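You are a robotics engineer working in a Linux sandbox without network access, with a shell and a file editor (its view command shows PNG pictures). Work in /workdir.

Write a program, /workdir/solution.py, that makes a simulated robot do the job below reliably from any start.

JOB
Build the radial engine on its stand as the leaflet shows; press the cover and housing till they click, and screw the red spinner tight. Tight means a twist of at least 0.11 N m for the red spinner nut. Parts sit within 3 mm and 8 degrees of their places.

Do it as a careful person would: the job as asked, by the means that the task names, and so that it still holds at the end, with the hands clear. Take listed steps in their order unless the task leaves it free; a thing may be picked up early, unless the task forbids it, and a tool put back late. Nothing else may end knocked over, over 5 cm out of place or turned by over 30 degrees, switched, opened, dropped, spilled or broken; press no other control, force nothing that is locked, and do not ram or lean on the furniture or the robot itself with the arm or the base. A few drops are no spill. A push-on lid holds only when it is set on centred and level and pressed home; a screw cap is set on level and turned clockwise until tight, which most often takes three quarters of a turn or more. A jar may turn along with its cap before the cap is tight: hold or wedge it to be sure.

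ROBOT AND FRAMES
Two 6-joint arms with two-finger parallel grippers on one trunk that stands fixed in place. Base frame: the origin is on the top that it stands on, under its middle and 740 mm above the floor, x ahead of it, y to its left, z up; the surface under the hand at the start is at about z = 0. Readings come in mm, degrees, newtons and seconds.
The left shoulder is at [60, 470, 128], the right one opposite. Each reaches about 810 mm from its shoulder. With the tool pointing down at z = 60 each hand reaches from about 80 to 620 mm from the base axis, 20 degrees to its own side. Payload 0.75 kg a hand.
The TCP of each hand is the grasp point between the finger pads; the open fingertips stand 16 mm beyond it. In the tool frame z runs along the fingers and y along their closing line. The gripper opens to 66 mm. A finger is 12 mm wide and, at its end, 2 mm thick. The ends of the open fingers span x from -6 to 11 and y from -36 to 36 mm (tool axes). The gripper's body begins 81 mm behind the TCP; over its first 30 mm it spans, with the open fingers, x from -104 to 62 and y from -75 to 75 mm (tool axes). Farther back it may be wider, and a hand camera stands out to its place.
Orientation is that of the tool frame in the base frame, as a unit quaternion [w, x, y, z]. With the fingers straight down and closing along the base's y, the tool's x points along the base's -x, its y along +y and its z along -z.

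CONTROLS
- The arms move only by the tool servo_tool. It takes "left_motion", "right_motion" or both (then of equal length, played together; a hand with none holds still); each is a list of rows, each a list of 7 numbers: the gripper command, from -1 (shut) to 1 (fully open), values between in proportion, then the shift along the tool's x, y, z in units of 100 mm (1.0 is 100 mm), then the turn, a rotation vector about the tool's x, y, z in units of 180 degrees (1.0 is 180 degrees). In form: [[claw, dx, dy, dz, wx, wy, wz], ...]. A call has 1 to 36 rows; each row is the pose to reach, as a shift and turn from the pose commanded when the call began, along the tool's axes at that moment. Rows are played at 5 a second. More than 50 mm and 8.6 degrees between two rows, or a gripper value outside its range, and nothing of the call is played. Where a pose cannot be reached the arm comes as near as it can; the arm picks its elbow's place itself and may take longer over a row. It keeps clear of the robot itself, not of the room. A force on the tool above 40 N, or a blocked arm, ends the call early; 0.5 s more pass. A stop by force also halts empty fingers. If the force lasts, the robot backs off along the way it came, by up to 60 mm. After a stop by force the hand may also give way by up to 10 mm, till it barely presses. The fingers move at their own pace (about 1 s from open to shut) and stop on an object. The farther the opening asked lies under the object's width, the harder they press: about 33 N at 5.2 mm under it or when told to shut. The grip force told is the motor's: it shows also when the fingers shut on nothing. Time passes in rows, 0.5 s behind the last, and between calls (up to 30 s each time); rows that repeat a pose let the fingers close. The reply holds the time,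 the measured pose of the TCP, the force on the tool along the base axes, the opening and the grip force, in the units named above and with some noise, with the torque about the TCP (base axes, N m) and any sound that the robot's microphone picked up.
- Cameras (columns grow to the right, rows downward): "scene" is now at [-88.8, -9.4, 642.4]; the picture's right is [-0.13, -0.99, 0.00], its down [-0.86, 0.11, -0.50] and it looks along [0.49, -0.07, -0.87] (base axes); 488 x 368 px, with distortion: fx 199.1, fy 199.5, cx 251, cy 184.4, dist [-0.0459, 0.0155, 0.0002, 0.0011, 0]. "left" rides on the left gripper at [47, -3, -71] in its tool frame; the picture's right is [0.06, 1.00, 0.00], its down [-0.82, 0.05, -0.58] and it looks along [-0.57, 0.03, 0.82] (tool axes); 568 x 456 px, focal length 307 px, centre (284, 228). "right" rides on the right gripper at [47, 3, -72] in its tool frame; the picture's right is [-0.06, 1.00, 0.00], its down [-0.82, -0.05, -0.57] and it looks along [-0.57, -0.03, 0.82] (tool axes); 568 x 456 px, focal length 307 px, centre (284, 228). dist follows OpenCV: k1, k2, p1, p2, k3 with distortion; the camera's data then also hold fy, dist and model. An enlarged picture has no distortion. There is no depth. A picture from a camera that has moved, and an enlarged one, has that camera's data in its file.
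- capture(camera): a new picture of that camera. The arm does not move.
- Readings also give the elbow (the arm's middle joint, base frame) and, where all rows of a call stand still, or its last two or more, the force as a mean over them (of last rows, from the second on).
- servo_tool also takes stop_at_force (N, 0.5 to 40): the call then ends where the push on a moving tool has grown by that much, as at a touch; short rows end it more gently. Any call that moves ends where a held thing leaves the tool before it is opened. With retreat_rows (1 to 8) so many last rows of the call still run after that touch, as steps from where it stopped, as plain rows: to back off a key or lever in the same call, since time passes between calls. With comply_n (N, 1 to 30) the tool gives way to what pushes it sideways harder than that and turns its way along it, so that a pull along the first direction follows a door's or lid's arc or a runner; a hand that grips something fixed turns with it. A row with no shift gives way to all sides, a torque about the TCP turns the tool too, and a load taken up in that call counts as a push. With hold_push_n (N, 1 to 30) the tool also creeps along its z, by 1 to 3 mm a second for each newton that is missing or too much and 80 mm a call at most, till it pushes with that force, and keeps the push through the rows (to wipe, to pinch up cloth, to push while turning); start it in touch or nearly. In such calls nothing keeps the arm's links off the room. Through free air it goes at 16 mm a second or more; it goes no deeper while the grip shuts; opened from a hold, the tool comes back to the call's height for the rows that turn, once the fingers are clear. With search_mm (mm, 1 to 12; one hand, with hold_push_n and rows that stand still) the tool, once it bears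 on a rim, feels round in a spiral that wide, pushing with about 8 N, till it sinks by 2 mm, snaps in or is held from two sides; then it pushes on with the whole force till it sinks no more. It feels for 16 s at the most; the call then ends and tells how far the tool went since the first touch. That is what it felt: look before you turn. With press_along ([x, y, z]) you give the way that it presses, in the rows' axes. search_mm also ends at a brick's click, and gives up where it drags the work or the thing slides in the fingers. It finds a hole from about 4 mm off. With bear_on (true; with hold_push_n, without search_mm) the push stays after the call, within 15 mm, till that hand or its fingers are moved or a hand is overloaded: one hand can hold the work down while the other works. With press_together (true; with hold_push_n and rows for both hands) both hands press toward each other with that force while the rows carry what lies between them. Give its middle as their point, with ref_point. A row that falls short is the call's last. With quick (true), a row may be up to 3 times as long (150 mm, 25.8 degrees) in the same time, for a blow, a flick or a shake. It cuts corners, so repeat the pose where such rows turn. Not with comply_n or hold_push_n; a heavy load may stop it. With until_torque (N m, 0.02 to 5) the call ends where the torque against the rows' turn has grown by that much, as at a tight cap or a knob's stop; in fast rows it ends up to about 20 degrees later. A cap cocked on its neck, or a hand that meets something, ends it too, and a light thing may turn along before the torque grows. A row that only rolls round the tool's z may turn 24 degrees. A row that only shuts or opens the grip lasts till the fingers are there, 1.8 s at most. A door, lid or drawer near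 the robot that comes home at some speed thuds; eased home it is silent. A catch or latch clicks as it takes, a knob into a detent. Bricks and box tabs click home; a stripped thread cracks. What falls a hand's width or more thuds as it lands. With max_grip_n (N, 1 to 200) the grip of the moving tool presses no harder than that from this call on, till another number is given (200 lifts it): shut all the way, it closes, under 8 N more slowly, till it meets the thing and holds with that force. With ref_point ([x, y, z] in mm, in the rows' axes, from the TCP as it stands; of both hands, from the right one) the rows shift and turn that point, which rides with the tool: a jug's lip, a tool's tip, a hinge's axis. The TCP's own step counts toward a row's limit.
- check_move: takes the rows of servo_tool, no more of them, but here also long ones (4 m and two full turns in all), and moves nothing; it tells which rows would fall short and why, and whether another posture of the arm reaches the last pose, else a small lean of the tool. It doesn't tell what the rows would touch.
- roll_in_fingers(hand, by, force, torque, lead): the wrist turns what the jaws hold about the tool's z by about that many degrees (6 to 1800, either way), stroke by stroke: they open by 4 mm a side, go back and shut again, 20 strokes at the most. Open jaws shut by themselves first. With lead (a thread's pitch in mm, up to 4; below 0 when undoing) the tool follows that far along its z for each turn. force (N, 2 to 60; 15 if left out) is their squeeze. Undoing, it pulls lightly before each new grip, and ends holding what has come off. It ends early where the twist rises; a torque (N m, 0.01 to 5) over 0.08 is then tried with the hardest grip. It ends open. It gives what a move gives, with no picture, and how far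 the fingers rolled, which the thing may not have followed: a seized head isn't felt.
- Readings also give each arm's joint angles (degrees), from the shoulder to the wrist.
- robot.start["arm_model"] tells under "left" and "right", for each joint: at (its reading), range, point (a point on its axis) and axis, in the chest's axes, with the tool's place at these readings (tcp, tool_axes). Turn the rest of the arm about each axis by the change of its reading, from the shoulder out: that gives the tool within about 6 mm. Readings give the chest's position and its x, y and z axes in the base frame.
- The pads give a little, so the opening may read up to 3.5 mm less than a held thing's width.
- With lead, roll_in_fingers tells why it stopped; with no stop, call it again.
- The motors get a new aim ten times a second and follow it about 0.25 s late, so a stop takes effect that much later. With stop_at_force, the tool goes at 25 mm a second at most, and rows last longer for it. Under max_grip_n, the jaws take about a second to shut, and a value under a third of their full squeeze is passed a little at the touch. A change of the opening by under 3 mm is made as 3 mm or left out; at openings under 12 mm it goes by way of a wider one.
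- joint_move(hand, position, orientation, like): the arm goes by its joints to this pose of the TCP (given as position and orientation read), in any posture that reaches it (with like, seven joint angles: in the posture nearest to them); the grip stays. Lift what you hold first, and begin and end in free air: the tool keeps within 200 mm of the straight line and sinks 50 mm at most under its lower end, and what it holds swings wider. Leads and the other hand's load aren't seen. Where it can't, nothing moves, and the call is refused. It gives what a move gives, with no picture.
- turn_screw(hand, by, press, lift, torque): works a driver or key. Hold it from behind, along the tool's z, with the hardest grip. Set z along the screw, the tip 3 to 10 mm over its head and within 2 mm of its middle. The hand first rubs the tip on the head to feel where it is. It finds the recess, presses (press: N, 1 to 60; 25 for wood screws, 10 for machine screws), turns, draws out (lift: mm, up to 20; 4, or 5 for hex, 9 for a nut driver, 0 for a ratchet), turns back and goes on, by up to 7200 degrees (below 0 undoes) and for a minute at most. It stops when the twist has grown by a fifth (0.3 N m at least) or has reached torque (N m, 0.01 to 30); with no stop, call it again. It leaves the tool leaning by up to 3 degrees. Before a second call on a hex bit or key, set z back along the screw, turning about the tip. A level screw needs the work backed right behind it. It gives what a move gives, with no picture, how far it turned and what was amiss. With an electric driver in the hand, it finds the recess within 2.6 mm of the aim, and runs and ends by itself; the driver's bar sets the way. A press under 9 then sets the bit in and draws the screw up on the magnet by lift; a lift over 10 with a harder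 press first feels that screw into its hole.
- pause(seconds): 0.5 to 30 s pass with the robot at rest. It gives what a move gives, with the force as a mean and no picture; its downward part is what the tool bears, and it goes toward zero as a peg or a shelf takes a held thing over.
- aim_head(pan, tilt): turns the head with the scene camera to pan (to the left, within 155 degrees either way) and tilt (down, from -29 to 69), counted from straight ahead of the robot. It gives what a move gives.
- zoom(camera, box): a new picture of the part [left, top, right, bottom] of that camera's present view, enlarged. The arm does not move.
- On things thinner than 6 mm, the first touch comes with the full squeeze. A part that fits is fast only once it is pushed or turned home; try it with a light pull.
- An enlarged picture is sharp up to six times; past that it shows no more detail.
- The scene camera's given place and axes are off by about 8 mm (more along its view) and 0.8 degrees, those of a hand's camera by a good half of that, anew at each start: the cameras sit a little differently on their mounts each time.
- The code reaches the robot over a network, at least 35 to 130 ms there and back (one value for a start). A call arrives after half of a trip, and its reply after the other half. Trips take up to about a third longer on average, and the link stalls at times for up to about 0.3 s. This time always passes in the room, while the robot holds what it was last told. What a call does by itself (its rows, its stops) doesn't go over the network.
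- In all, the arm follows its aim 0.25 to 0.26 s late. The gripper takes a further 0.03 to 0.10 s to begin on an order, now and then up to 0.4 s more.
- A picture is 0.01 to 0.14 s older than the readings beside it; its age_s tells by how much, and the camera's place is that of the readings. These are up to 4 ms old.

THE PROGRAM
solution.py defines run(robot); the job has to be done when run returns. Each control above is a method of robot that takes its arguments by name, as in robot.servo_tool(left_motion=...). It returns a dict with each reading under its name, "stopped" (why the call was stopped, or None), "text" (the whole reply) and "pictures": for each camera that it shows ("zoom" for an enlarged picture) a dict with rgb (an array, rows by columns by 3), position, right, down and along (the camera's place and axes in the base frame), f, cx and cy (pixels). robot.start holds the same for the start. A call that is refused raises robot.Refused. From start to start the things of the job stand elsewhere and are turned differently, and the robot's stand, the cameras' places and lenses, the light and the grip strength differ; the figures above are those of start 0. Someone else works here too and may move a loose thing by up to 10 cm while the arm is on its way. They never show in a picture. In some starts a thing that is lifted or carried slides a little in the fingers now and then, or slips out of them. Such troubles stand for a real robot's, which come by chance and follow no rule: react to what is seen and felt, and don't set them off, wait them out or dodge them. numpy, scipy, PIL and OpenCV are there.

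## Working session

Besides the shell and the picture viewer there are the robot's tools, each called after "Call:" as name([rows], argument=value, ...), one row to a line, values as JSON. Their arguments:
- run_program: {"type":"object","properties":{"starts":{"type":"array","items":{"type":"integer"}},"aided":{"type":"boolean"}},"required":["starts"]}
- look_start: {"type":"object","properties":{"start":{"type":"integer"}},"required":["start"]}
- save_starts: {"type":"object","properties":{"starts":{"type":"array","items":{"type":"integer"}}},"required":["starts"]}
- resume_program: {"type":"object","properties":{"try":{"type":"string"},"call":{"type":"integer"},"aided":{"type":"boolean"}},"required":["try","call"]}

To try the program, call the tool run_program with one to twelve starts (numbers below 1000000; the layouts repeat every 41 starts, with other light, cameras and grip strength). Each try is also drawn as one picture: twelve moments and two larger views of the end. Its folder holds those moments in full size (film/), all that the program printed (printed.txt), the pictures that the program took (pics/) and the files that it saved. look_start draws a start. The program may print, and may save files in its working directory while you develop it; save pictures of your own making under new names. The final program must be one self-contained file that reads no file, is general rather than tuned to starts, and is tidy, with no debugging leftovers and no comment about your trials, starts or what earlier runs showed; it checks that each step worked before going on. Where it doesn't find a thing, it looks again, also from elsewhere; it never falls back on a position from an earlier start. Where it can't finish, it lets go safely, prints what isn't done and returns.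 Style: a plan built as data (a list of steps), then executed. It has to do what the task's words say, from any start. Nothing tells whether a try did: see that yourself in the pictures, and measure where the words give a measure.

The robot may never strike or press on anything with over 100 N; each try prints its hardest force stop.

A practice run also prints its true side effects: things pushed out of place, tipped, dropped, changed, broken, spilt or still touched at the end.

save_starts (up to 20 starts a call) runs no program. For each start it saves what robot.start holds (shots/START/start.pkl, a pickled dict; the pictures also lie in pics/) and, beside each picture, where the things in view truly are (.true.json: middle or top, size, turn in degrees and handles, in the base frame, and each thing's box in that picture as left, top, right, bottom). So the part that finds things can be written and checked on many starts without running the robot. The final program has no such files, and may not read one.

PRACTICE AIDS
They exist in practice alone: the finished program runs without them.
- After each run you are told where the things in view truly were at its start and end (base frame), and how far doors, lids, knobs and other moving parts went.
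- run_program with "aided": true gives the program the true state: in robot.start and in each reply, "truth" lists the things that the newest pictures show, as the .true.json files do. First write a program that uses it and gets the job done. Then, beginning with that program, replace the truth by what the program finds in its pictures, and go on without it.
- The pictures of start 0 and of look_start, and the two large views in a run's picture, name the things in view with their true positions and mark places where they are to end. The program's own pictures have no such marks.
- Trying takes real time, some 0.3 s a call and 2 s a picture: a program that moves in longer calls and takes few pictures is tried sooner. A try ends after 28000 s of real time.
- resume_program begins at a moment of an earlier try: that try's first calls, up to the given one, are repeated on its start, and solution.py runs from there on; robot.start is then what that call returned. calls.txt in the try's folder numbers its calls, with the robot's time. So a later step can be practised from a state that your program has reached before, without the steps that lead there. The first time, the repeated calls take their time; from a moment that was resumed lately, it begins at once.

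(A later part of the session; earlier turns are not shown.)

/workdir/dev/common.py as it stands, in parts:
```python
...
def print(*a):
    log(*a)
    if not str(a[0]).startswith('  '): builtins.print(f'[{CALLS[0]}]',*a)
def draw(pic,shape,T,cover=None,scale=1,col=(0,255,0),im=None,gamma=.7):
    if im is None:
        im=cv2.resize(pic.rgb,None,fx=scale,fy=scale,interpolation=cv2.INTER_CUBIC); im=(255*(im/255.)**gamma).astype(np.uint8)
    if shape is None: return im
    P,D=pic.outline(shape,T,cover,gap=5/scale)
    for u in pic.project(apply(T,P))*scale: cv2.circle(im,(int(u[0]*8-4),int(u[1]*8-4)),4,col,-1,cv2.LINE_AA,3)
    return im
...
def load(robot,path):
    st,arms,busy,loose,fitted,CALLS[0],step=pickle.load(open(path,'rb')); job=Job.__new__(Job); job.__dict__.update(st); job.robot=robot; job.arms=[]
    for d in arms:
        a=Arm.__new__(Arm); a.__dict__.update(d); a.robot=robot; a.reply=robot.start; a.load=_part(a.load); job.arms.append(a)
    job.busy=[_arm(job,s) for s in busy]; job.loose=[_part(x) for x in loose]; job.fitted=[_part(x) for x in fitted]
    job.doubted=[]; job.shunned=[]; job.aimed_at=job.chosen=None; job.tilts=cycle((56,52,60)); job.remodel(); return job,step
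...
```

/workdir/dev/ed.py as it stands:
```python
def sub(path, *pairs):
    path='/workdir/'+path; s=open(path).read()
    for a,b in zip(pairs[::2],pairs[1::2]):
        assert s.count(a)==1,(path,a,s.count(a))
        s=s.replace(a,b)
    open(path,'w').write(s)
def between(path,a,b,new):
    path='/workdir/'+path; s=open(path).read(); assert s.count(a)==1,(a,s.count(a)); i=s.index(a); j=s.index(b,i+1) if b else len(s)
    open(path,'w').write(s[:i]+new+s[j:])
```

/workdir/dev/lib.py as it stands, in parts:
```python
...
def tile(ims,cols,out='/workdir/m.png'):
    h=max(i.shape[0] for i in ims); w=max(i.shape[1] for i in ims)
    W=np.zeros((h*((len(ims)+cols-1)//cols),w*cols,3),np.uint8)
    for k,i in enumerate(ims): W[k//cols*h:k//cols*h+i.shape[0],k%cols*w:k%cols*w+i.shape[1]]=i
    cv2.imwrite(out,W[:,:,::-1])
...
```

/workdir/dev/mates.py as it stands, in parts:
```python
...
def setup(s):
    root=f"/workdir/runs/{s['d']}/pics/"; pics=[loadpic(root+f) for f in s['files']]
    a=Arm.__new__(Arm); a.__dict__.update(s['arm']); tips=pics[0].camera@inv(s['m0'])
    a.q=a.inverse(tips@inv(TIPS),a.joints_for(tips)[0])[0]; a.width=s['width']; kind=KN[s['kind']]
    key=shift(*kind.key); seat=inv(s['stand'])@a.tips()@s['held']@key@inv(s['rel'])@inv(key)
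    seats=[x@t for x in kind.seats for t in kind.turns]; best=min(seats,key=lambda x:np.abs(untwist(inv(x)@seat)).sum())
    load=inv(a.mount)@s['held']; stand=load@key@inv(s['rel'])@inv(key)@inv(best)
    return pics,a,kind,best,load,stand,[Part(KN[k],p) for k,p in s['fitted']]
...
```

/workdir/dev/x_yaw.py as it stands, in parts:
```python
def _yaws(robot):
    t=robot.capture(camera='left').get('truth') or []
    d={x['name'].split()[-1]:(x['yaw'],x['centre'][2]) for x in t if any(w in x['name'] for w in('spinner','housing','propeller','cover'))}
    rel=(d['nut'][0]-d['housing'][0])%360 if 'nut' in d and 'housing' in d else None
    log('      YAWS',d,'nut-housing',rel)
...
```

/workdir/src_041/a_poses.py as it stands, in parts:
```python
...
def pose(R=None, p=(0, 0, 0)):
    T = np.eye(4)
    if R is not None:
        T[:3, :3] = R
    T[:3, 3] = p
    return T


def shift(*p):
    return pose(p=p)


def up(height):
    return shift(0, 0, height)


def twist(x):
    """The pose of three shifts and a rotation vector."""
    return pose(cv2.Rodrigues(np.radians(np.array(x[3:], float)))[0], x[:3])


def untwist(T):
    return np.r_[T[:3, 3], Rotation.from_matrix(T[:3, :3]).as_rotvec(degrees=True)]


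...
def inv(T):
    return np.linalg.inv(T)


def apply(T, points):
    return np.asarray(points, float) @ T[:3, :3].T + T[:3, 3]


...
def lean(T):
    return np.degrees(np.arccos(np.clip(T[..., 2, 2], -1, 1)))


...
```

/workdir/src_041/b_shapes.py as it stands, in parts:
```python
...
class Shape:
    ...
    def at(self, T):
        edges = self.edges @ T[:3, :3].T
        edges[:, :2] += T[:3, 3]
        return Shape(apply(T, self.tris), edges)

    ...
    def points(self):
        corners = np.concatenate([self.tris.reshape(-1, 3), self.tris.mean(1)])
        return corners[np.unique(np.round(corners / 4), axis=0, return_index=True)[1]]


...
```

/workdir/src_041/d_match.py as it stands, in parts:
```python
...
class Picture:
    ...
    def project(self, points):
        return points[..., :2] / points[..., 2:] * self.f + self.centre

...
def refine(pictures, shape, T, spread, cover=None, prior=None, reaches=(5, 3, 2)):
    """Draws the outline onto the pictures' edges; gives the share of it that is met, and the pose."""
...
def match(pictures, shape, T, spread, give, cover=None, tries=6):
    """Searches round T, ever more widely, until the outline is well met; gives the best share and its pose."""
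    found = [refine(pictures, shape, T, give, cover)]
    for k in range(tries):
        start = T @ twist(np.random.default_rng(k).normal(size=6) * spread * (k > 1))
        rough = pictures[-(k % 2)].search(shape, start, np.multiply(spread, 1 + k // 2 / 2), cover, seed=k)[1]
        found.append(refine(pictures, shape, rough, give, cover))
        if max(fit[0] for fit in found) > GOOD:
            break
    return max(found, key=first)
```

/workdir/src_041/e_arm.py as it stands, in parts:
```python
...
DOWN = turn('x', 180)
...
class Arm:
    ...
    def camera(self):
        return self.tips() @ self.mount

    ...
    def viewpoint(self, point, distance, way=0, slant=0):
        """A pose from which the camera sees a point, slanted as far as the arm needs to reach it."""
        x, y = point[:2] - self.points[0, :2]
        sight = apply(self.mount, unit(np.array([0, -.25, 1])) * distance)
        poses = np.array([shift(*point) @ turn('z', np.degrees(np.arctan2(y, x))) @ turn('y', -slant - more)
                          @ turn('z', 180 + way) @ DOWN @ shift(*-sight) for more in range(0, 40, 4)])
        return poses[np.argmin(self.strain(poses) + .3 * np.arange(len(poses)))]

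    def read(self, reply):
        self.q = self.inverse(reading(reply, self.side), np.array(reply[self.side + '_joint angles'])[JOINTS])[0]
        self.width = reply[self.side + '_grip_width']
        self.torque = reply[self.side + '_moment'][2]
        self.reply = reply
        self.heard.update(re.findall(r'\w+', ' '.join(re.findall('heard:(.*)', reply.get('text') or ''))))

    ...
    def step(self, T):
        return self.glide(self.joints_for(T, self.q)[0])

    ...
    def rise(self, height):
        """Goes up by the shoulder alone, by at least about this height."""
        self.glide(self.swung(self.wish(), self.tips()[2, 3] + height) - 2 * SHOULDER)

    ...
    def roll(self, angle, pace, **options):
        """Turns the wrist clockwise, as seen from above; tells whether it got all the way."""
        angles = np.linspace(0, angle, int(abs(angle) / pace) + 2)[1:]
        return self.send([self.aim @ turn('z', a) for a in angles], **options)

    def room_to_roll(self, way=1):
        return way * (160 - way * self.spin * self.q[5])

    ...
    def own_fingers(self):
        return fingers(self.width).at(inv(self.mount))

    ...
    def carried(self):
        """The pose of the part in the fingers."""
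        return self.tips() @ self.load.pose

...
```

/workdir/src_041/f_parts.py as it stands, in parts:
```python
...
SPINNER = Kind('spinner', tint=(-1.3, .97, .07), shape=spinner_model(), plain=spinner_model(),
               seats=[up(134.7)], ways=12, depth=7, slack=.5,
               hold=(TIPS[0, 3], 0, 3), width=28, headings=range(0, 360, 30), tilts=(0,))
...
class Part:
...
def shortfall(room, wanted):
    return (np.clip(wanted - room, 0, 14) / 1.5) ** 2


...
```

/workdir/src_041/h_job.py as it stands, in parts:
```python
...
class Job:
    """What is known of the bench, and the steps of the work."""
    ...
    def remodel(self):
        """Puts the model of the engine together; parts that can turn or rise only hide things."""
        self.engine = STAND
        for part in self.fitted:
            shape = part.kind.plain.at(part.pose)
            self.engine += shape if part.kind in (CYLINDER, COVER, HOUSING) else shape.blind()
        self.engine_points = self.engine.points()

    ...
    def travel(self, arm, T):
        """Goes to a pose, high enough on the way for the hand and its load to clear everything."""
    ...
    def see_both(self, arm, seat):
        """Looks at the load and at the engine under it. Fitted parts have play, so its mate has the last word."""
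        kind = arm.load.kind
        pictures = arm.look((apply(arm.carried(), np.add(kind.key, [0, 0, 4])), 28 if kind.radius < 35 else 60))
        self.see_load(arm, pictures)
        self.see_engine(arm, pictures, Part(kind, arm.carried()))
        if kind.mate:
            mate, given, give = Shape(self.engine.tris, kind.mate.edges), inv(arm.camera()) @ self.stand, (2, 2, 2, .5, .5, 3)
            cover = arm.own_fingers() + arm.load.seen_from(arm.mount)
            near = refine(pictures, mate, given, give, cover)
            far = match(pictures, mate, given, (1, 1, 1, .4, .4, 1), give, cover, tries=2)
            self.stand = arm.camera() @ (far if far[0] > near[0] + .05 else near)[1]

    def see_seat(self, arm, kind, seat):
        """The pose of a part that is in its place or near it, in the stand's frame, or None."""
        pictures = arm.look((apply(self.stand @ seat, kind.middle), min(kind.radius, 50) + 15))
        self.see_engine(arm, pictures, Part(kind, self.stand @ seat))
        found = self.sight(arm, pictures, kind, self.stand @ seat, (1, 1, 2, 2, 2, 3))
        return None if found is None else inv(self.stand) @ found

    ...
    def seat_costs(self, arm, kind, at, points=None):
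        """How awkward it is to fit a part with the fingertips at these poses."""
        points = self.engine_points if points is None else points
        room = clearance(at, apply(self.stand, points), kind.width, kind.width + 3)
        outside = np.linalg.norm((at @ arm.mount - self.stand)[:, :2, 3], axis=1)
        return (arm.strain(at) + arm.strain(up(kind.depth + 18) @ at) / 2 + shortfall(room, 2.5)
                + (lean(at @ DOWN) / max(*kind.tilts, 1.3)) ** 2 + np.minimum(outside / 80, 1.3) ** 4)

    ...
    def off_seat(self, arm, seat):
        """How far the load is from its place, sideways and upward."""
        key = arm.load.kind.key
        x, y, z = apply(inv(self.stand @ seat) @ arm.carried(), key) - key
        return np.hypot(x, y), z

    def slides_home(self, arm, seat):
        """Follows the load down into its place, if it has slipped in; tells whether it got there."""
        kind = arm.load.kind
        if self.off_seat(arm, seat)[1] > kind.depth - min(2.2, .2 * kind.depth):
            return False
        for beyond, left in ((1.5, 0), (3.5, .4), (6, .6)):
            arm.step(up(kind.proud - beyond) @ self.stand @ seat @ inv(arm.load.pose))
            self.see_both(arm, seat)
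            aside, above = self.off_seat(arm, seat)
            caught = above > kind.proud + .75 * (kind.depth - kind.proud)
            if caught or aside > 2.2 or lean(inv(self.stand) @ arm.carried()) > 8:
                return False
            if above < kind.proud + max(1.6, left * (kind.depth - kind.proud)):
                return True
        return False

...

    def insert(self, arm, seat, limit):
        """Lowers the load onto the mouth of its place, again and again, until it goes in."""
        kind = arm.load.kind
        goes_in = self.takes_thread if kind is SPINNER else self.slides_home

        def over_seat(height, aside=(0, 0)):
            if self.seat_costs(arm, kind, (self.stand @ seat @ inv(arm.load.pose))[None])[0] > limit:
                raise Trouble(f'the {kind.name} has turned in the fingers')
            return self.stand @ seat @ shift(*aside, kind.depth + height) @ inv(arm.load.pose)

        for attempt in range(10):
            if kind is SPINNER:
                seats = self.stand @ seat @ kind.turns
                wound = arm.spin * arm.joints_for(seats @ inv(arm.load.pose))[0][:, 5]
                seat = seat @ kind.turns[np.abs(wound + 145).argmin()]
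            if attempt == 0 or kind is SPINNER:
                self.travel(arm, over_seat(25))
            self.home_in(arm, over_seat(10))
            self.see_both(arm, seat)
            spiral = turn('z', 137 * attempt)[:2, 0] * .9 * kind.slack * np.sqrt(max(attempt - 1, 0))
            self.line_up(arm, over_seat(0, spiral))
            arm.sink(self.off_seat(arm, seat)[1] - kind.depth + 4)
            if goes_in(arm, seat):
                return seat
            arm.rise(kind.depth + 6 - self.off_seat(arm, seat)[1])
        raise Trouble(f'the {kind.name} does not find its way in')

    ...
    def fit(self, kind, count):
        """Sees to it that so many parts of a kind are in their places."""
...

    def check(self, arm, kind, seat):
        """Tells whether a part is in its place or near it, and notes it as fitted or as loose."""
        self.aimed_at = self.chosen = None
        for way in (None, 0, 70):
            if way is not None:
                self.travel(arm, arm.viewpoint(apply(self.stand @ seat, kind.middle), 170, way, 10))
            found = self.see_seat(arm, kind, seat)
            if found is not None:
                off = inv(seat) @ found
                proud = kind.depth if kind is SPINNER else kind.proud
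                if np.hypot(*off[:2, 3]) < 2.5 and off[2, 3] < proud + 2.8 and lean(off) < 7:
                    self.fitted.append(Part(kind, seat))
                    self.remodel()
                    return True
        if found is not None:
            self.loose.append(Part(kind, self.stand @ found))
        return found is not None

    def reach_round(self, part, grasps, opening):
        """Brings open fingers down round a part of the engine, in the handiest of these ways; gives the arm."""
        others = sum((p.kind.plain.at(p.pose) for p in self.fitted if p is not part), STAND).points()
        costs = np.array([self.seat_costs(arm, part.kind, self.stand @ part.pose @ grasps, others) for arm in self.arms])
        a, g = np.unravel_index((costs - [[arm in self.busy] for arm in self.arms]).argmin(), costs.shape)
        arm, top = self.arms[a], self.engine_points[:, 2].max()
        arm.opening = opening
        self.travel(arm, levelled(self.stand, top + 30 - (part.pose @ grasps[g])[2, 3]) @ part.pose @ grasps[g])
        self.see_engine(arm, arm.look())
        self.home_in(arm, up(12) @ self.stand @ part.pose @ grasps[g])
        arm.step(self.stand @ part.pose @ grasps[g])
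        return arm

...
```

```bash
cd /workdir && cat > /tmp/e.py <<'EOF'
exec(open('/workdir/dev/ed.py').read())
sub('src/b_shapes.py', """        corners = np.concatenate([self.tris.reshape(-1, 3), self.tris.mean(1)])
""", """        \"\"\"A thin cloud of points on it: the outermost one of every small cube.\"\"\"
        corners = np.concatenate([self.tris.reshape(-1, 3), self.tris.mean(1)])
        corners = corners[np.argsort(-np.hypot(*corners[:, :2].T))]
""")
sub('src/d_match.py', '''    """Searches round T, ever more widely, until the outline is well met; gives the best share and its pose."""
''', '''    """Searches round T, ever more widely, until the outline is well met; gives the likeliest share and pose."""
''', """    return max(found, key=first)
""", """    return max(found, key=lambda fit: fit[0] - .012 * np.linalg.norm(untwist(inv(T) @ fit[1]) / spread))
""")
sub('src/h_job.py', """            near = refine(pictures, mate, given, give, cover)
            far = match(pictures, mate, given, (1, 1, 1, .4, .4, 1), give, cover, tries=2)
            self.stand = arm.camera() @ (far if far[0] > near[0] + .05 else near)[1]
""", """            self.stand = arm.camera() @ match(pictures, mate, given, (.6, .6, .6, .4, .4, 1), give, cover, tries=2)[1]
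""",
"""+ shortfall(room, 2.5)
""", """+ shortfall(room, 2.5) + 4 * shortfall(room, 0)
""")
between('src/h_job.py', "    def slides_home(", "    def insert(", '''    def lies_true(self, arm, seat, aside, tilt):
        """Looks whether the load is in line with its place, within so many mm and degrees."""
        self.see_both(arm, seat)
        return self.off_seat(arm, seat)[0] < aside and lean(inv(self.stand) @ arm.carried()) < tilt

    def slides_home(self, arm, seat):
        """Follows the load down into its place, if it has slipped in; tells whether it got there."""
        kind = arm.load.kind
        entered, way = kind.depth - min(2.2, .2 * kind.depth), kind.depth - kind.proud
        if self.off_seat(arm, seat)[1] > entered:
            return False
        if not self.lies_true(arm, seat, 2.2, 8) or self.off_seat(arm, seat)[1] > entered + .5:
            return False
        for beyond, left in ((1.5, 0), (3.5, .4), (6, .6)):
            arm.step(up(kind.proud - beyond) @ self.stand @ seat @ inv(arm.load.pose))
            if not self.lies_true(arm, seat, 2.2, 8) or self.off_seat(arm, seat)[1] > kind.proud + .75 * way:
                return False
            if self.off_seat(arm, seat)[1] < kind.proud + max(1.6, left * way):
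                return True
        return False

    def takes_thread(self, arm, seat):
        """Turns the spinner onto the stud, if it sits well on it. From then on it is not to be lifted."""
        if not self.lies_true(arm, seat, 1, 4):
            return False
        arm.load = None
        arm.roll(arm.room_to_roll(), 10, hold_push_n=6, until_torque=.2)
        return True

''')
between('src/h_job.py', "    def check(", "    def reach_round(", '''    def check(self, arm, kind, seat):
        """Tells whether a part is in its place or near it, and notes it as fitted or as loose."""
        self.chosen = None
        for way in (None, 0, 70):
            if way is not None:
                self.travel(arm, arm.viewpoint(apply(self.stand @ seat, kind.middle), 170, way, 10))
            found = self.see_seat(arm, kind, seat)
            if found is None:
                continue
            off, self.aimed_at = inv(seat) @ found, None
            if kind is SPINNER or np.hypot(*off[:2, 3]) < 2.5 and off[2, 3] < kind.proud + 2.8 and lean(off) < 7:
                self.fitted.append(Part(kind, seat))
                self.remodel()
                return True
        if found is not None:
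            self.loose.append(Part(kind, self.stand @ found))
        return found is not None

''')
EOF
python3 /tmp/e.py && grep -n "sight(" src/h_job.py && for d in runs/041_start*; do grep -h -A12 "STEP start the spinner" $d/log.txt >/dev/null; awk '/STEP start the spinner/,/STEP screw/' $d/log.txt | grep -E "both|lined|sink|seat |push|roll" | cut -c1-150 | sed "s/^/$(echo $d | tail -c 4) /"; done | head -120
```

```text
134:    def sight(self, arm, pictures, kind, T, spread, enough=FAIR):
149:            found = self.sight(arm, pictures, kind, rough, (2, 2, 3, *kind.rock, 7))
161:        found = self.sight(arm, pictures, kind, arm.carried(), (2, 1.5, 2, 3, 5, 4), POOR)
194:        found = self.sight(arm, pictures, kind, self.stand @ seat, (1, 1, 2, 2, 2, 3))
206:            found = self.sight(arm, pictures, PROPELLER, arm.camera() @ rough, (1, 1, 1, 1, 1, 2))
139 [624]   CHOOSE spinner [123.25 233.34   5.     0.     0.     0.05] seat 0 left grasp 120 0
139 [629]   CHOOSE spinner [124.37 233.57   1.26   0.12   0.38  -9.64] seat 0 left grasp 120 0
139 [646]    both: stand [384.14  18.3    0.03  -0.13  -0.06   0.8 ] rel [ 1.12  1.18 16.68  0.17 -0.03 -5.19]
139 [650]    lined up [ 0.04 -0.01  4.73  0.24  0.65 -0.08]
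139 [651]    sink [8.7] [-8.8 10.8  0.9] load z 140.6
139 [652]    push (5,) [384.86  13.59 145.22] [ 3.4 -6.1 15.2]
139 [653]    roll (np.float64(313.73270629335576), 10) True -159.8 0.17 143.3
139 [657]    both: stand [383.59  17.62  -0.11  -0.     0.44   0.57] rel [ 0.75  0.23  5.17 -0.14  0.65 46.48]
139 [663]       see_seat spinner 0.66
139 [663]    seat [ 0.03  0.01  5.29  0.03 -0.14  1.46]
140 [623]   CHOOSE spinner [198.36 241.64   5.     0.     0.     0.03] seat 0 left grasp 0 0
140 [626]   CHOOSE spinner [202.62 244.39   5.09   0.27  -0.48  -8.28] seat 0 left grasp 0 0
140 [650]    both: stand [365.33  23.25  -1.91  -0.25   0.05  -0.27] rel [-0.01  0.86 18.71  0.4  -0.87  3.  ]
140 [652]    lined up [ 0.1  -0.5   6.56  0.37 -0.66  0.06]
140 [653]    sink [10.6] [ 3.7 -8.4 11.5] load z 140.9
140 [654]    push (5,) [365.06  17.28 143.05] [-9.2 12.4  1.6]
140 [655]    roll (np.float64(316.9388532913571), 10) True -159.6 0.13 142.9
140 [659]    both: stand [364.19  23.12   1.26   0.37   0.49  -0.72] rel [ 0.16 -0.42  5.37  0.81 -0.18 41.11]
140 [666]    both: stand [365.29  23.75  -0.12   0.36   0.12  -0.44] rel [ 0.63  0.15 19.68 -0.22 -0.16 -2.44]
140 [670]    lined up [-0.52 -0.37  3.41  0.12  0.07 -0.4 ]
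140 [671]    sink [7.4] [-7.7 11.3  1.1] load z 144.6
140 [672]    push (5,) [368.11  17.03 146.38] [ 0.7 -3.2 12.3]
140 [673]    roll (np.float64(321.2710697918432), 10) True -159.5 0.11 140.7
140 [677]    both: stand [364.57  23.07  -1.13  -0.02  -0.01  -1.33] rel [ 0.91 -0.05  7.01  0.77  1.3  41.16]
140 [683]       see_seat spinner 0.74
140 [683]    seat [ 0.3   0.29  6.02 -0.24  0.29 -0.48]
166 [591]   CHOOSE spinner [184.45   4.01   5.     0.     0.     0.  ] seat 0 left grasp 60 0
166 [596]   CHOOSE spinner [183.78   2.53   5.7    0.51  -0.23  -0.84] seat 0 left grasp 60 0
166 [611]    both: stand [361.96  22.37  -0.16  -0.01   0.17  -0.44] rel [ 0.87 -1.25 18.58 -0.01  0.09 -3.03]
166 [617]    lined up [-0.02  0.16  4.39  0.53 -0.14 -0.03]
166 [618]    sink [8.4] [-1.9 -0.9  6.7] load z 141.2
166 [619]    push (5,) [362.49  18.92 142.06] [-6.6  8.2  7.8]
166 [620]    roll (np.float64(311.2256571661356), 10) True -159.8 0.12 140.3
166 [624]    both: stand [362.41  22.45   0.12   0.05  -0.05  -0.76] rel [ 0.22 -0.14  5.33  0.25  0.18 48.55]
166 [630]       see_seat spinner 0.70
166 [630]    seat [ 0.15 -0.08  5.35 -0.02  0.03 -3.22]
167 [587]   CHOOSE spinner [273.05 227.84   5.     0.     0.     0.02] seat 0 left grasp 0 0
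167 [592]   CHOOSE spinner [277.45 231.61   6.62  -0.08  -0.28   7.97] seat 0 left grasp 0 0
167 [614]    both: stand [371.66  -0.72   0.6   -0.18   0.04  -0.63] rel [ 0.38  0.66 16.95  0.02 -0.19 -0.53]
167 [616]    lined up [ 0.21  0.18  4.23  0.24 -0.29  0.01]
167 [617]    sink [8.2] [ 0.8 -2.6  6.5] load z 141.0
167 [618]    push (5,) [372.2   -3.26 144.33] [-6.7 10.5  3.4]
167 [619]    roll (np.float64(296.8045375898748), 10) True -159.7 0.12 142.4
167 [623]    both: stand [372.09  -0.95  -0.21  -0.17   0.1   -0.21] rel [-0.02 -0.16  5.3   0.14  0.02 58.7 ]
167 [629]       see_seat spinner 0.73
167 [629]    seat [-0.03 -0.02  5.41 -0.03  0.04  1.73]
169 [685]   CHOOSE spinner [134.75  63.3    5.     0.     0.    -0.02] seat 0 left grasp 240 0
169 [690]   CHOOSE spinner [138.28  64.46   0.95  -0.35   0.15  -1.65] seat 0 left grasp 240 0
169 [707]    both: stand [376.58   6.59   0.47  -0.12  -0.18  -0.5 ] rel [ 0.49 -0.39 16.5   0.34  0.34  0.33]
169 [709]    lined up [-0.28 -0.21  4.54 -0.41  0.04 -0.17]
169 [710]    sink [8.5] [-6.6  8.6  1.3] load z 141.0
169 [711]    push (5,) [376.82   4.28 146.23] [ 3.8 -7.  15. ]
169 [712]    roll (np.float64(301.99816815479), 10) True -159.5 0.12 144.7
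169 [716]    both: stand [376.77   6.88  -0.07  -0.03  -0.01  -0.57] rel [-0.25  0.1   5.37 -0.17 -0.2  57.31]
169 [722]       see_seat spinner 0.68
169 [722]    seat [ 0.01  0.16  5.21  0.23  0.07 -0.05]
170 [778]   CHOOSE spinner [198.82 122.87   5.     0.     0.     0.02] seat 0 left grasp 0 0
170 [783]   CHOOSE spinner [201.71 124.61   5.41   0.12  -0.54  -6.66] seat 0 left grasp 0 0
170 [805]    both: stand [369.21  10.06   0.79   0.    -0.27  -0.42] rel [-0.82 -1.1  16.21 -0.38  0.01 -4.52]
170 [809]    lined up [-0.46  0.09  3.66  0.16 -0.19 -0.02]
170 [810]    sink [7.7] [-9.8 12.8 -0.1] load z 141.1
170 [811]    push (5,) [369.83   6.54 142.94] [-9.  11.4  3. ]
170 [812]    roll (np.float64(314.57543511836747), 10) True -159.5 0.13 141.4
170 [816]    both: stand [369.47  10.26   0.23  -0.    -0.    -0.15] rel [ 0.04 -0.38  5.35  0.26 -0.02 47.35]
170 [822]       see_seat spinner 0.65
170 [822]    seat [ 0.04 -0.    5.81 -0.11  0.1  -4.11]
171 [639]   CHOOSE spinner [228.88 258.98   5.     0.     0.     0.01] seat 0 left grasp 0 0
171 [644]   CHOOSE spinner [232.84 261.41   5.73  -0.01  -0.59   7.72] seat 0 left grasp 0 0
171 [662]    both: stand [375.52  13.55   0.82   0.25  -0.3   -0.33] rel [-0.96  0.49 16.13 -0.19 -0.61 -0.87]
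171 [664]    lined up [ 0.24 -0.2   4.67  0.23 -0.25  0.16]
171 [665]    sink [8.7] [-3.1  3.   3.2] load z 140.8
171 [666]    push (5,) [374.86   8.12 143.3 ] [-0.7 -0.1 10.4]
171 [667]    roll (np.float64(299.78906975225675), 10) True -160.0 0.13 141.6
171 [671]    both: stand [375.57  13.45   0.61   0.32   0.09  -0.34] rel [-0.46 -0.47  4.84  0.32 -0.67 58.01]
171 [677]       see_seat spinner 0.72
171 [677]    seat [-0.12 -0.28  6.1   0.11 -0.15 -1.87]
174 [894]   CHOOSE spinner [223.71 388.6    5.     0.     0.    -0.04] seat 0 left grasp 0 0
174 [899]   CHOOSE spinner [224.37 389.39   5.85  -0.12  -0.37   7.08] seat 0 left grasp 0 0
174 [923]    both: stand [370.54  22.71   0.37   0.35  -0.07   0.61] rel [ 0.97  0.8  16.09  0.59 -1.49 -0.58]
174 [927]    lined up [-0.04 -0.16  7.07  0.55 -1.24  0.03]
174 [928]    sink [11.1] [ 1.2 -1.4  9.7] load z 141.1
174 [929]    push (5,) [370.71  20.   142.99] [ 4.1 -7.4 12.7]
174 [930]    roll (np.float64(298.19498032710567), 10) True -160.0 0.14 141.3
174 [934]    both: stand [370.28  22.39   0.37  -0.08   0.22   0.57] rel [-0.83 -1.83 -4.79 -4.89  7.57 59.19]
174 [945]    sink [10.] [-2.3  0.1  2.9] load z 3.3
174 [961]   CHOOSE spinner [208.7  116.75   5.     0.     0.     0.03] seat 0 left grasp 30 0
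174 [998]   CHOOSE spinner [210.9  118.5    5.     0.     0.    -0.12] seat 0 left grasp 30 0
174 [1023]   CHOOSE spinner [210.17 118.11   5.     0.     0.    -0.18] seat 0 left grasp 30 0
174 [1048]   CHOOSE spinner [210.9  118.49   5.     0.     0.    -0.12] seat 0 left grasp 30 0
174 [1073] Not done: start the spinner on its thread; screw the spinner tight; make sure that both catches still hold; set the propeller straight; take th
175 [545]   CHOOSE spinner [243.79 451.86   5.     0.     0.     0.03] seat 0 left grasp 30 0
175 [548]   CHOOSE spinner [241.85 449.52   3.42 -13.04   0.63   2.2 ] seat 0 left grasp 270 0
175 [551]   CHOOSE spinner [241.69 450.27   3.26 -13.23   0.64   2.41] seat 0 left grasp 270 0
175 [568]    both: stand [382.28  15.15   0.22   0.31  -0.24   0.08] rel [ 0.46 -0.67 17.03 -1.4  -0.78 -0.24]
175 [574]    lined up [-0.15  0.09  4.33 -0.25 -0.01 -0.01]
175 [575]    sink [8.3] [-3.   4.4  4.5] load z 141.2
175 [576]    push (5,) [382.29  12.11 145.69] [-6.3  7.   5.8]
175 [577]    roll (np.float64(300.42505222358335), 10) True -159.5 0.14 143.9
175 [581]    both: stand [381.87  14.3    0.06   0.06   0.3    0.26] rel [-0.48  0.19  5.35 -0.28 -0.37 59.13]
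175 [587]       see_seat spinner 0.76
175 [587]    seat [-0.02  0.    5.23  0.07  0.09  2.45]
176 [617]   CHOOSE spinner [236.88 -59.24   5.     0.     0.     0.03] seat 0 left grasp 0 0
176 [622]   CHOOSE spinner [238.49 -61.05   6.9   -0.15  -0.26  10.6 ] seat 0 left grasp 0 0
176 [636]    both: stand [379.61  16.06   0.14  -0.08  -0.27   0.12] rel [ 0.21 -0.19 16.55 -0.26  0.2   0.56]
176 [638]    lined up [-0.21  0.42  4.31  0.18 -0.19  0.05]
176 [639]    sink [8.3] [-9.  13.1  0.8] load z 141.3
176 [640]    push (5,) [378.73  11.44 142.4 ] [-0.4 -0.7 13.4]
176 [641]    roll (np.float64(289.718313516223), 10) True -159.8 0.13 141.0
176 [645]    both: stand [380.15  16.36  -0.16  -0.04   0.07   0.23] rel [ 0.01 -0.28  5.73  0.17  0.04 65.98]
176 [651]       see_seat spinner 0.76
176 [651]    seat [-0.02  0.04  5.39 -0.04  0.09 -3.33]
177 [609]   CHOOSE spinner [240.9  -92.88   5.     0.     0.    -0.02] seat 0 right grasp 0 0
177 [613]   CHOOSE spinner [241.98 -92.02   6.51   0.02  -0.22  -6.05] seat 0 right grasp 0 0
177 [627]    sink [8.2] [-0.8  1.1  6.5] load z 6.1
177 [631]   CHOOSE spinner [254.86   9.95   5.     0.     0.    -0.26] seat 0 left grasp 0 0
177 [636]   CHOOSE spinner [255.67  10.37   5.17   0.32  -0.18   8.44] seat 0 left grasp 0 0
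177 [656]    both: stand [383.63  11.99   0.77   0.12  -0.13  -0.38] rel [-0.53  1.52 16.74 -0.29 -0.27  0.54]
177 [664]    lined up [-0.66  0.1   5.5   0.4  -0.59 -0.11]
177 [665]    sink [9.5] [ 1.4 -2.2  7.9] load z 141.0
177 [666]    push (5,) [383.38   7.87 142.87] [ 2.4 -3.1 14.3]
```

```bash
cd /workdir && cat > /tmp/e.py <<'EOF'
exec(open('/workdir/dev/ed.py').read())
sub('src/h_job.py', "if not self.lies_true(arm, seat, 1, 4):", "if not self.lies_true(arm, seat, 1.5, 6):")
EOF
python3 /tmp/e.py
cat > dev/x_lift.py <<'EOF'
_tt=Job.takes_thread; FIRST=[1]
def takes_thread(self,arm,seat):
    if FIRST and int(self.robot.start['right_position'][0]*10)%2:
        FIRST.pop(); self.see_both(arm,seat); print('forced no'); arm.rise(10); _yaws(self.robot); return False
    return _tt(self,arm,seat)
Job.takes_thread=takes_thread
EOF
cat > /tmp/t.py <<'EOF'
src=open('/workdir/dev/mates.py').read().split("if __name__")[0]; exec(src)
S=pickle.load(open('/workdir/dev/mates.pkl','rb')); rng=np.random.default_rng(0); out={}
t0=time.time()
for s in [s for s in S if s['d'][:3]=='041'][::3]:
    pics,a,kind,seat,load,stand,fitted=setup(s)
    j=Job.__new__(Job); j.fitted=fitted; j.remodel(); j.stand=a.camera()@stand@twist(rng.normal(size=6)*[.7,.7,0,0,0,.5])
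    a.load=Part(kind,s['held']@twist(rng.normal(size=6)*[.4,.2,.4,.5,1,.5])); a.look=lambda *x:pics
    j.see_both(a,seat)
    k=shift(*kind.key); rel=untwist(inv(j.stand@seat@k)@a.carried()@k)-untwist(s['rel'])
    out.setdefault(kind.name,[]).append(rel)
    if np.abs(rel[:3]).max()>.8: print(s['d'],s['n'],kind.name,s['ok'],rel,s['stand'][2,3],j.stand[2,3])
for k,v in out.items(): print(k,len(v),np.median(np.abs(v),0),np.abs(v).max(0))
print(time.time()-t0)
EOF
OMP_NUM_THREADS=1 python3 /tmp/t.py; sed -n '/^\[49[0-9]\]/,/^\[53[0-9]\]/p' runs/041_start170/log.txt | cut -c1-220 | head -60
```

```text
041_start139 159 cylinder False [-1.55 -0.86  0.52  0.74 -1.18  0.42] -0.73 -1.6630214445353317
041_start140 166 cylinder True [-0.79 -0.12 -1.97  0.14  0.38  0.07] -1.52 0.08236755227355275
041_start140 515 gear False [-1.4  -0.07 -0.76 -0.4  -0.98 -0.17] 0.29 0.7503519697601462
041_start140 568 housing True [ 1.56  1.41  0.14 -0.36  0.49 -1.82] -0.4 -0.9584137323831783
041_start166 270 cylinder True [ 1.52  0.23 -2.15 -0.7  -1.93 -0.51] 0.81 0.2859768756608503
041_start167 258 cylinder True [ 1.61  0.03 -1.23 -0.19 -1.17 -0.05] 0.22 -0.40138696635247584
041_start170 423 cylinder True [-1.69  0.    1.51 -0.38  1.17 -0.42] 1.24 0.42755453094062545
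041_start171 662 spinner True [ 0.99 -1.18  1.35  0.6   0.49 -0.09] 0.82 -0.9500526943890293
041_start175 204 cylinder True [ 1.88  0.1  -1.48 -0.64 -1.26 -0.46] 0.52 0.08936167366269387
041_start176 482 gear False [ 0.42  0.83  0.37  3.88 -2.09  0.17] 0.79 -0.1624899885534603
041_start182 487 gear True [-1.02 -0.41 -0.47 -1.87  4.74  0.13] 0.31 0.155913535477481
cylinder 45 [0.01 0.01 0.02 0.02 0.02 0.01] [1.88 0.86 2.15 0.74 1.93 0.51]
cover 4 [0.04 0.05 0.02 0.07 0.01 0.03] [0.65 0.59 0.5  0.15 0.43 0.34]
gear 25 [0.02 0.02 0.02 0.06 0.06 0.04] [1.4  0.83 0.76 3.88 4.74 0.23]
housing 9 [0.01 0.02 0.01 0.02 0.01 0.38] [1.56 1.41 0.14 0.36 0.49 1.82]
spinner 3 [0.04 0.01 0.05 0.   0.04 0.06] [0.99 1.18 1.35 0.6  0.49 0.09]
propeller 4 [0.02 0.03 0.07 0.04 0.03 0.  ] [0.1  0.17 0.13 0.11 0.07 0.01]
99.91892194747925
[491]       locate gear 0.70
[491]   CHOOSE gear [ 312.23 -305.38    7.48    0.74   -0.77   -3.7 ] seat 180 right grasp 75 -10
[495]    home_in [ 0.31  0.07  0.07 -0.18  0.05 -0.2 ] [-0.4  0.2  2.3]
[497]    grip (0,) 17.1
[501]       see_load gear 0.76
[501]    held [-0.02 -0.49  5.47  6.69 -9.7  79.19] 17.1
[502]    servo_tool SAYS ['stopped in row 9 (right hand): the held thing left the tool; the commanded pose is now the measured one']
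[502] Trouble: the right arm stopped on its way.
[502] failed: fit gear 1
[502] STEP recover t 506.8 real 743
[505]    grip (10.0,) 10.1
[519]    found all stand [367.72  10.48   0.     0.     0.    -0.2 ]
[519]        gear [ 515. -277.    5.    0.    0.   -0.]
[519]        gear [ 296. -267.    5.    0.    0.    0.]
[519]        gear [ 455. -420.    5.    0.    0.    0.]
[519]        gear [481.  71.   5.   0.   0.   0.]
[519]        housing [ 408. -315.    5.    0.    0.    0.]
[519]        propeller [ 232. -185.    5.    0.    0.   22.]
[519]        spinner [199. 123.   5.   0.   0.   0.]
[519]        true planet gear [485.0, 76.0, 12.0] [19.0, 18.0, 13.0] -135.0 tilt 0
[519]        true planet gear [301.0, -263.0, 12.0] [19.0, 18.0, 13.0] -40.0 tilt 0
[519]        true planet gear [464.0, -419.0, 10.0] [19.0, 18.0, 13.0] 70.0 tilt 33
[519]        true wooden propeller [236.0, -181.0, 12.0] [228.0, 26.0, 14.0] 21.0 tilt 0
[519]        true blue gear housing [412.0, -311.0, 37.0] [79.0, 79.0, 63.0] 150.0 tilt 0
[519]        true red spinner nut [203.0, 128.0, 21.0] [28.0, 28.0, 31.0] 106.0 tilt 0
[519] STEP fit gear 1 t 516.2 real 757
[519]   CHOOSE gear [ 515.31 -277.48    5.      0.      0.     -0.03] seat 180 right grasp 0 -10
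[522]       locate gear 0.78
[522]   CHOOSE gear [ 518.57 -280.05    6.91   -1.65   27.78   -7.56] seat 180 right grasp 45 -26
[526]       locate gear 0.92
[526]   CHOOSE gear [ 518.64 -279.75    6.74   -0.45   27.91   -7.69] seat 180 right grasp 45 -26
[530]    home_in [ 0.11  0.5   0.1  -0.08 -0.15  0.3 ] [ 1.7 -0.4  2.6]
```

```bash
cd /workdir && cat > /tmp/t.py <<'EOF'
src=open('/workdir/dev/mates.py').read().split("if __name__")[0]; exec(src)
S=pickle.load(open('/workdir/dev/mates.pkl','rb')); rng=np.random.default_rng(0); ims=[]
for s in S:
    if (s['d'][-3:],s['n']) not in [('139',159),('166',270),('167',258),('170',423),('175',204),('140',166)] or s['d'][:3]!='041': continue
    pics,a,kind,seat,load,stand,fitted=setup(s)
    j=Job.__new__(Job); j.fitted=fitted; j.remodel(); cover=a.own_fingers()+j.engine.at(stand)
    R=[]
    for k in range(24):
        T=load@twist(rng.normal(size=6)*[1,.2,1,.5,1,.5]*(k>0)); sh,T=refine(pics,kind.shape,T,(9,9,9,5,5,9),cover)
        k0=shift(*kind.key); d=untwist(inv(load@k0)@T@k0)
        if all(np.abs(d-r[1])[:3].max()>.3 for r in R): R.append((sh,d,T))
    print(s['d'],s['n'],s['ok'],untwist(inv(s['held'])@DOWN))
    for r in sorted(R,key=lambda r:-r[0])[:5]: print('    ',round(r[0],3),r[1])
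    ims.append(draw(pics[1],kind.shape,load,cover))
tile(ims,3)
EOF
rm -f m.png; OMP_NUM_THREADS=1 python3 /tmp/t.py
```

```text
041_start139 159 False [ -1.42  -0.09   2.77  -0.92  -0.23 179.8 ]
     0.593 [-0.01  0.    0.    0.01  0.02  0.01]
     0.469 [ 1.52  0.04 -0.04  0.19 -0.34 -0.  ]
     0.468 [-0.29 -0.06  2.1  -0.13  2.39 -0.04]
     0.444 [ 0.43  0.03 -2.39 -0.51 -2.41 -0.21]
     0.435 [-0.26 -0.06 -1.5  -0.84 -1.61 -0.3 ]
041_start140 166 True [  -4.15   -0.11    3.95   16.72   -0.06 -179.13]
     0.642 [-0.01 -0.    0.01 -0.01  0.01 -0.  ]
     0.532 [-0.14 -0.09  1.52 -0.26  1.63 -0.08]
     0.456 [-0.64  0.03 -0.8  -0.2  -0.96 -0.13]
     0.454 [-0.03  0.11 -1.41  0.41 -1.45  0.1 ]
     0.453 [-1.21  0.02 -0.24 -0.17 -0.31 -0.16]
041_start166 270 True [ -1.49   0.08   2.93 -33.26  -1.99 176.51]
     0.541 [-0.55  0.07 -0.63  0.18 -0.7   0.01]
     0.503 [ 1.64  0.16 -2.11 -0.3  -1.94 -0.17]
     0.499 [-0.01 -0.01  0.   -0.09 -0.02 -0.03]
     0.457 [-1.94  0.03  2.45  0.12  3.95 -0.08]
     0.455 [-1.55 -0.28  1.99 -0.9   1.88 -0.45]
041_start167 258 True [ -1.95   0.01   4.6  -29.83  -0.66 177.09]
     0.661 [-0.02  0.    0.02 -0.    0.01 -0.  ]
     0.638 [ 1.62  0.02 -1.26 -0.21 -1.18 -0.09]
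     0.602 [ 0.27 -0.04  0.88 -0.3   0.84 -0.07]
     0.525 [ 0.15  0.09 -1.26  0.45 -1.32  0.06]
     0.52 [ 0.75 -0.03  0.26 -0.12 -2.42 -0.03]
041_start170 423 True [ -1.9   -0.11   4.57 -28.53   1.02 177.11]
     0.508 [ 0.01  0.   -0.01  0.08  0.01  0.06]
     0.476 [-1.49  0.07  2.46 -0.44  2.2  -0.42]
     0.408 [-1.56  0.06  0.11 -0.31 -0.39 -0.31]
     0.401 [-1.75  0.09  3.86 -0.35  2.91 -0.4 ]
     0.392 [-0.1  -0.21  2.48 -0.86  1.66  0.02]
041_start175 204 True [ -0.32  -0.1    3.53 -30.    -0.22 177.24]
     0.602 [ 0.01 -0.   -0.01 -0.   -0.01  0.01]
     0.578 [ 1.88  0.08 -1.5  -0.78 -1.29 -0.51]
     0.52 [-1.35  0.05  3.4   0.21  5.34 -0.01]
     0.496 [-1.   -0.25  2.99 -0.66  2.65 -0.26]
     0.488 [ 0.04  0.06 -1.23  0.3  -1.38  0.05]
```

View /workdir/m.png

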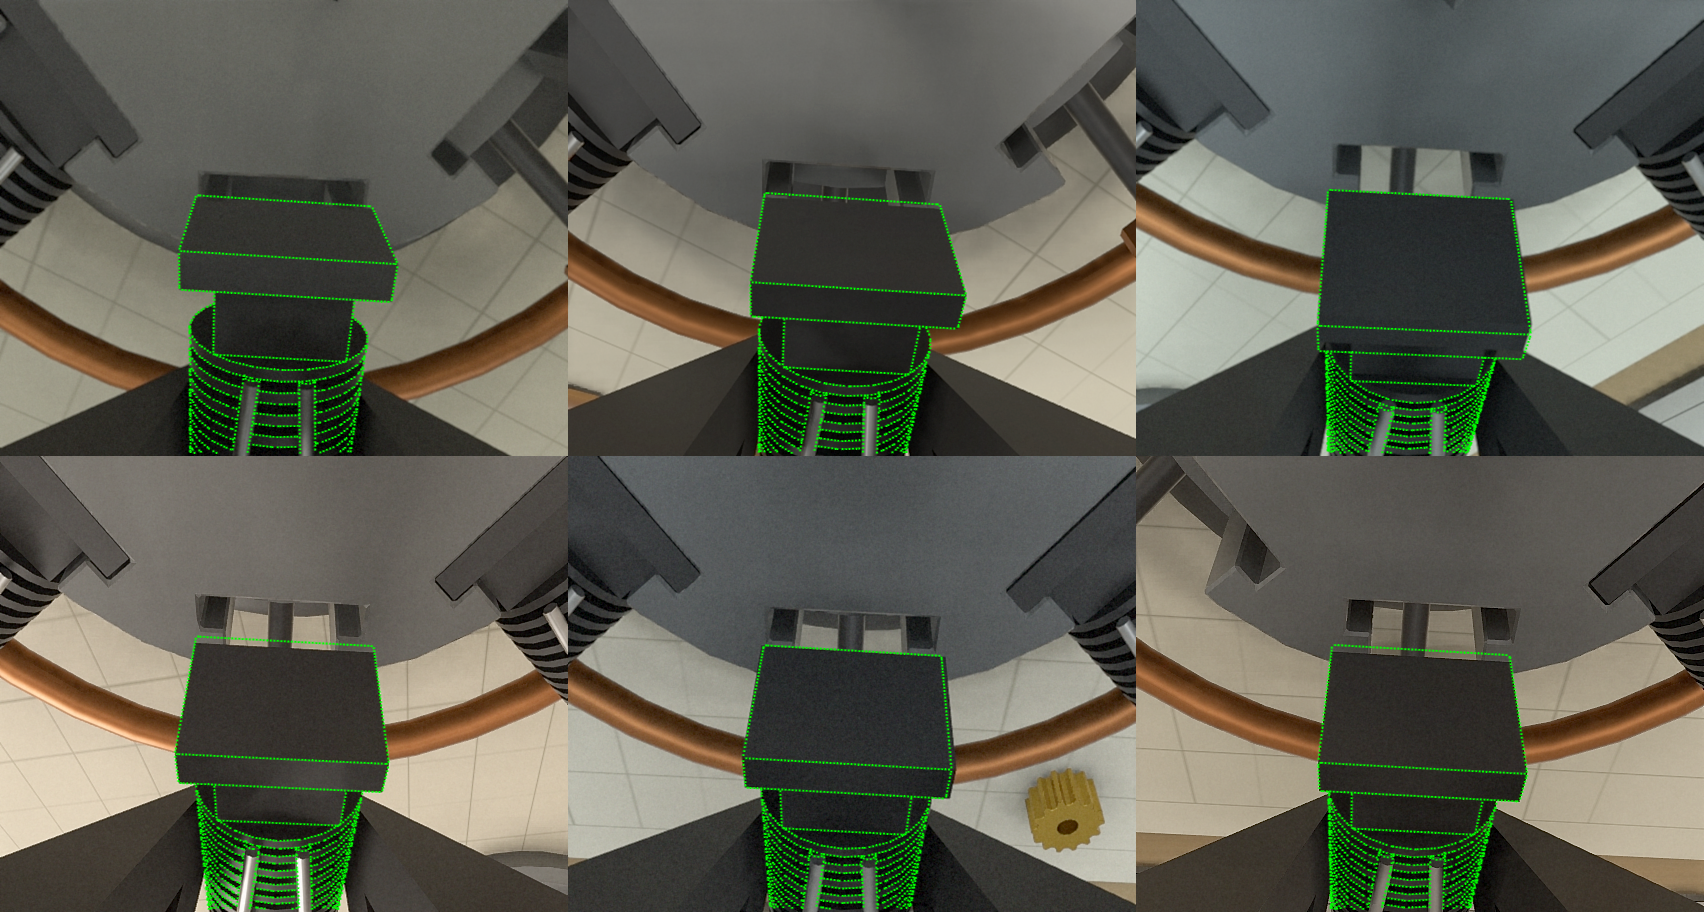

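```bash
cd /workdir && cat dev/cyl.py | head -60; ls dev
```

```text
src=open('/workdir/dev/room.py').read().split("if __name__=='__main__':\n  for")[0]; exec(src)
for s in S:
    if s['kind']!='cylinder' or s['d'][:3]!='041': continue
    seat,a=seat_of(s); L=[l for l in open(f"/workdir/runs/{s['d']}/log.txt").read().split('\n')]
    i=next(i for i,l in enumerate(L) if l.startswith(f"[{s['n']}]") and 'both: stand' in l)
    z=float(L[i+2].split()[-1]); shares=[l.split()[-1] for l in L[i-6:i] if l.startswith(f"[{s['n']}]") and 'see_' in l]
    h=untwist(inv(s['held'])@DOWN); at=seat@inv(s['held'])
    k=CYLINDER; asd=turn('z',137*s['attempt'])[:2,0]*.9*k.slack*np.sqrt(max(s['attempt']-1,0))
    if lean(at@DOWN)>13 or not s['ok']: print(s['d'][-3:],s['n'],s['side'][0],'seat',int(heading(seat)),'try',s['attempt'],'OK ' if s['ok'] else '-- ','tool z',at[:3,2].round(1),'aside',asd.round(1),'lined',s['lined'][[0,1,3,4,5]].round(1),'z %.1f'%(z-s['stand'][2,3]),'sz %.1f'%s['stand'][2,3],'/'.join(shares))
aid.py
an5.py
an5b.py
an5c.py
an5d.py
an5e.py
an8.py
an8b.py
an8c.py
an9.py
base.py
bundle.py
cal003.py
cams003.pkl
common.py
cyl.pkl
cyl.py
d1.py
d2.py
d3.py
d4.py
e1.py
e2.py
e3.py
e4.py
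e5.py
ed.py
fit2.py
fit3.py
fit_cyl.py
fit_fing.py
fit_rest.py
fit_stand.py
fix_true.py
geo.py
gridcal.py
lib.py
mates.pkl
mates.py
mates2.py
mates3.py
mates4.py
mates5.py
mates_r.pkl
mont.py
old_e_arm.py
r1.py
r2.py
room.py
src_v1
stand.pkl
stop1.py
sumlog.py
t1.py
t2.py
t3.py
t4.py
t5.py
t_mount.py
tight.py
v1.py
v2.py
vis.py
x1.py
x10.py
x11.py
x12.py
x2.py
x3.py
x4.py
x5.py
x6.py
x7.py
x8.py
x9.py
x_lift.py
x_ramp.py
x_res.py
x_yaw.py
```

```bash
cd /workdir && cat > /tmp/t.py <<'EOF'
src=open('/workdir/dev/mates.py').read().split("if __name__")[0]; exec(src)
S=pickle.load(open('/workdir/dev/mates.pkl','rb')); rng=np.random.default_rng(0); ims=[]
for s in S:
    if (s['d'][-3:],s['n']) not in [('166',270),('167',258),('175',204)] or s['d'][:3]!='041': continue
    pics,a,kind,seat,load,stand,fitted=setup(s)
    j=Job.__new__(Job); j.fitted=fitted; j.remodel(); cover=a.own_fingers()+j.engine.at(stand)
    u=(pics[1].project(apply(load,[-26,0,14]))*2).astype(int)
    for sh in (None,kind.shape):
        ims.append(draw(pics[1],sh,load,cover,2,gamma=.5)[max(u[1]-260,0):u[1]+340,u[0]-280:u[0]+280])
tile(ims[::2]+ims[1::2],3)
EOF
rm -f m.png; OMP_NUM_THREADS=1 python3 /tmp/t.py
```

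```text
(no output)
```

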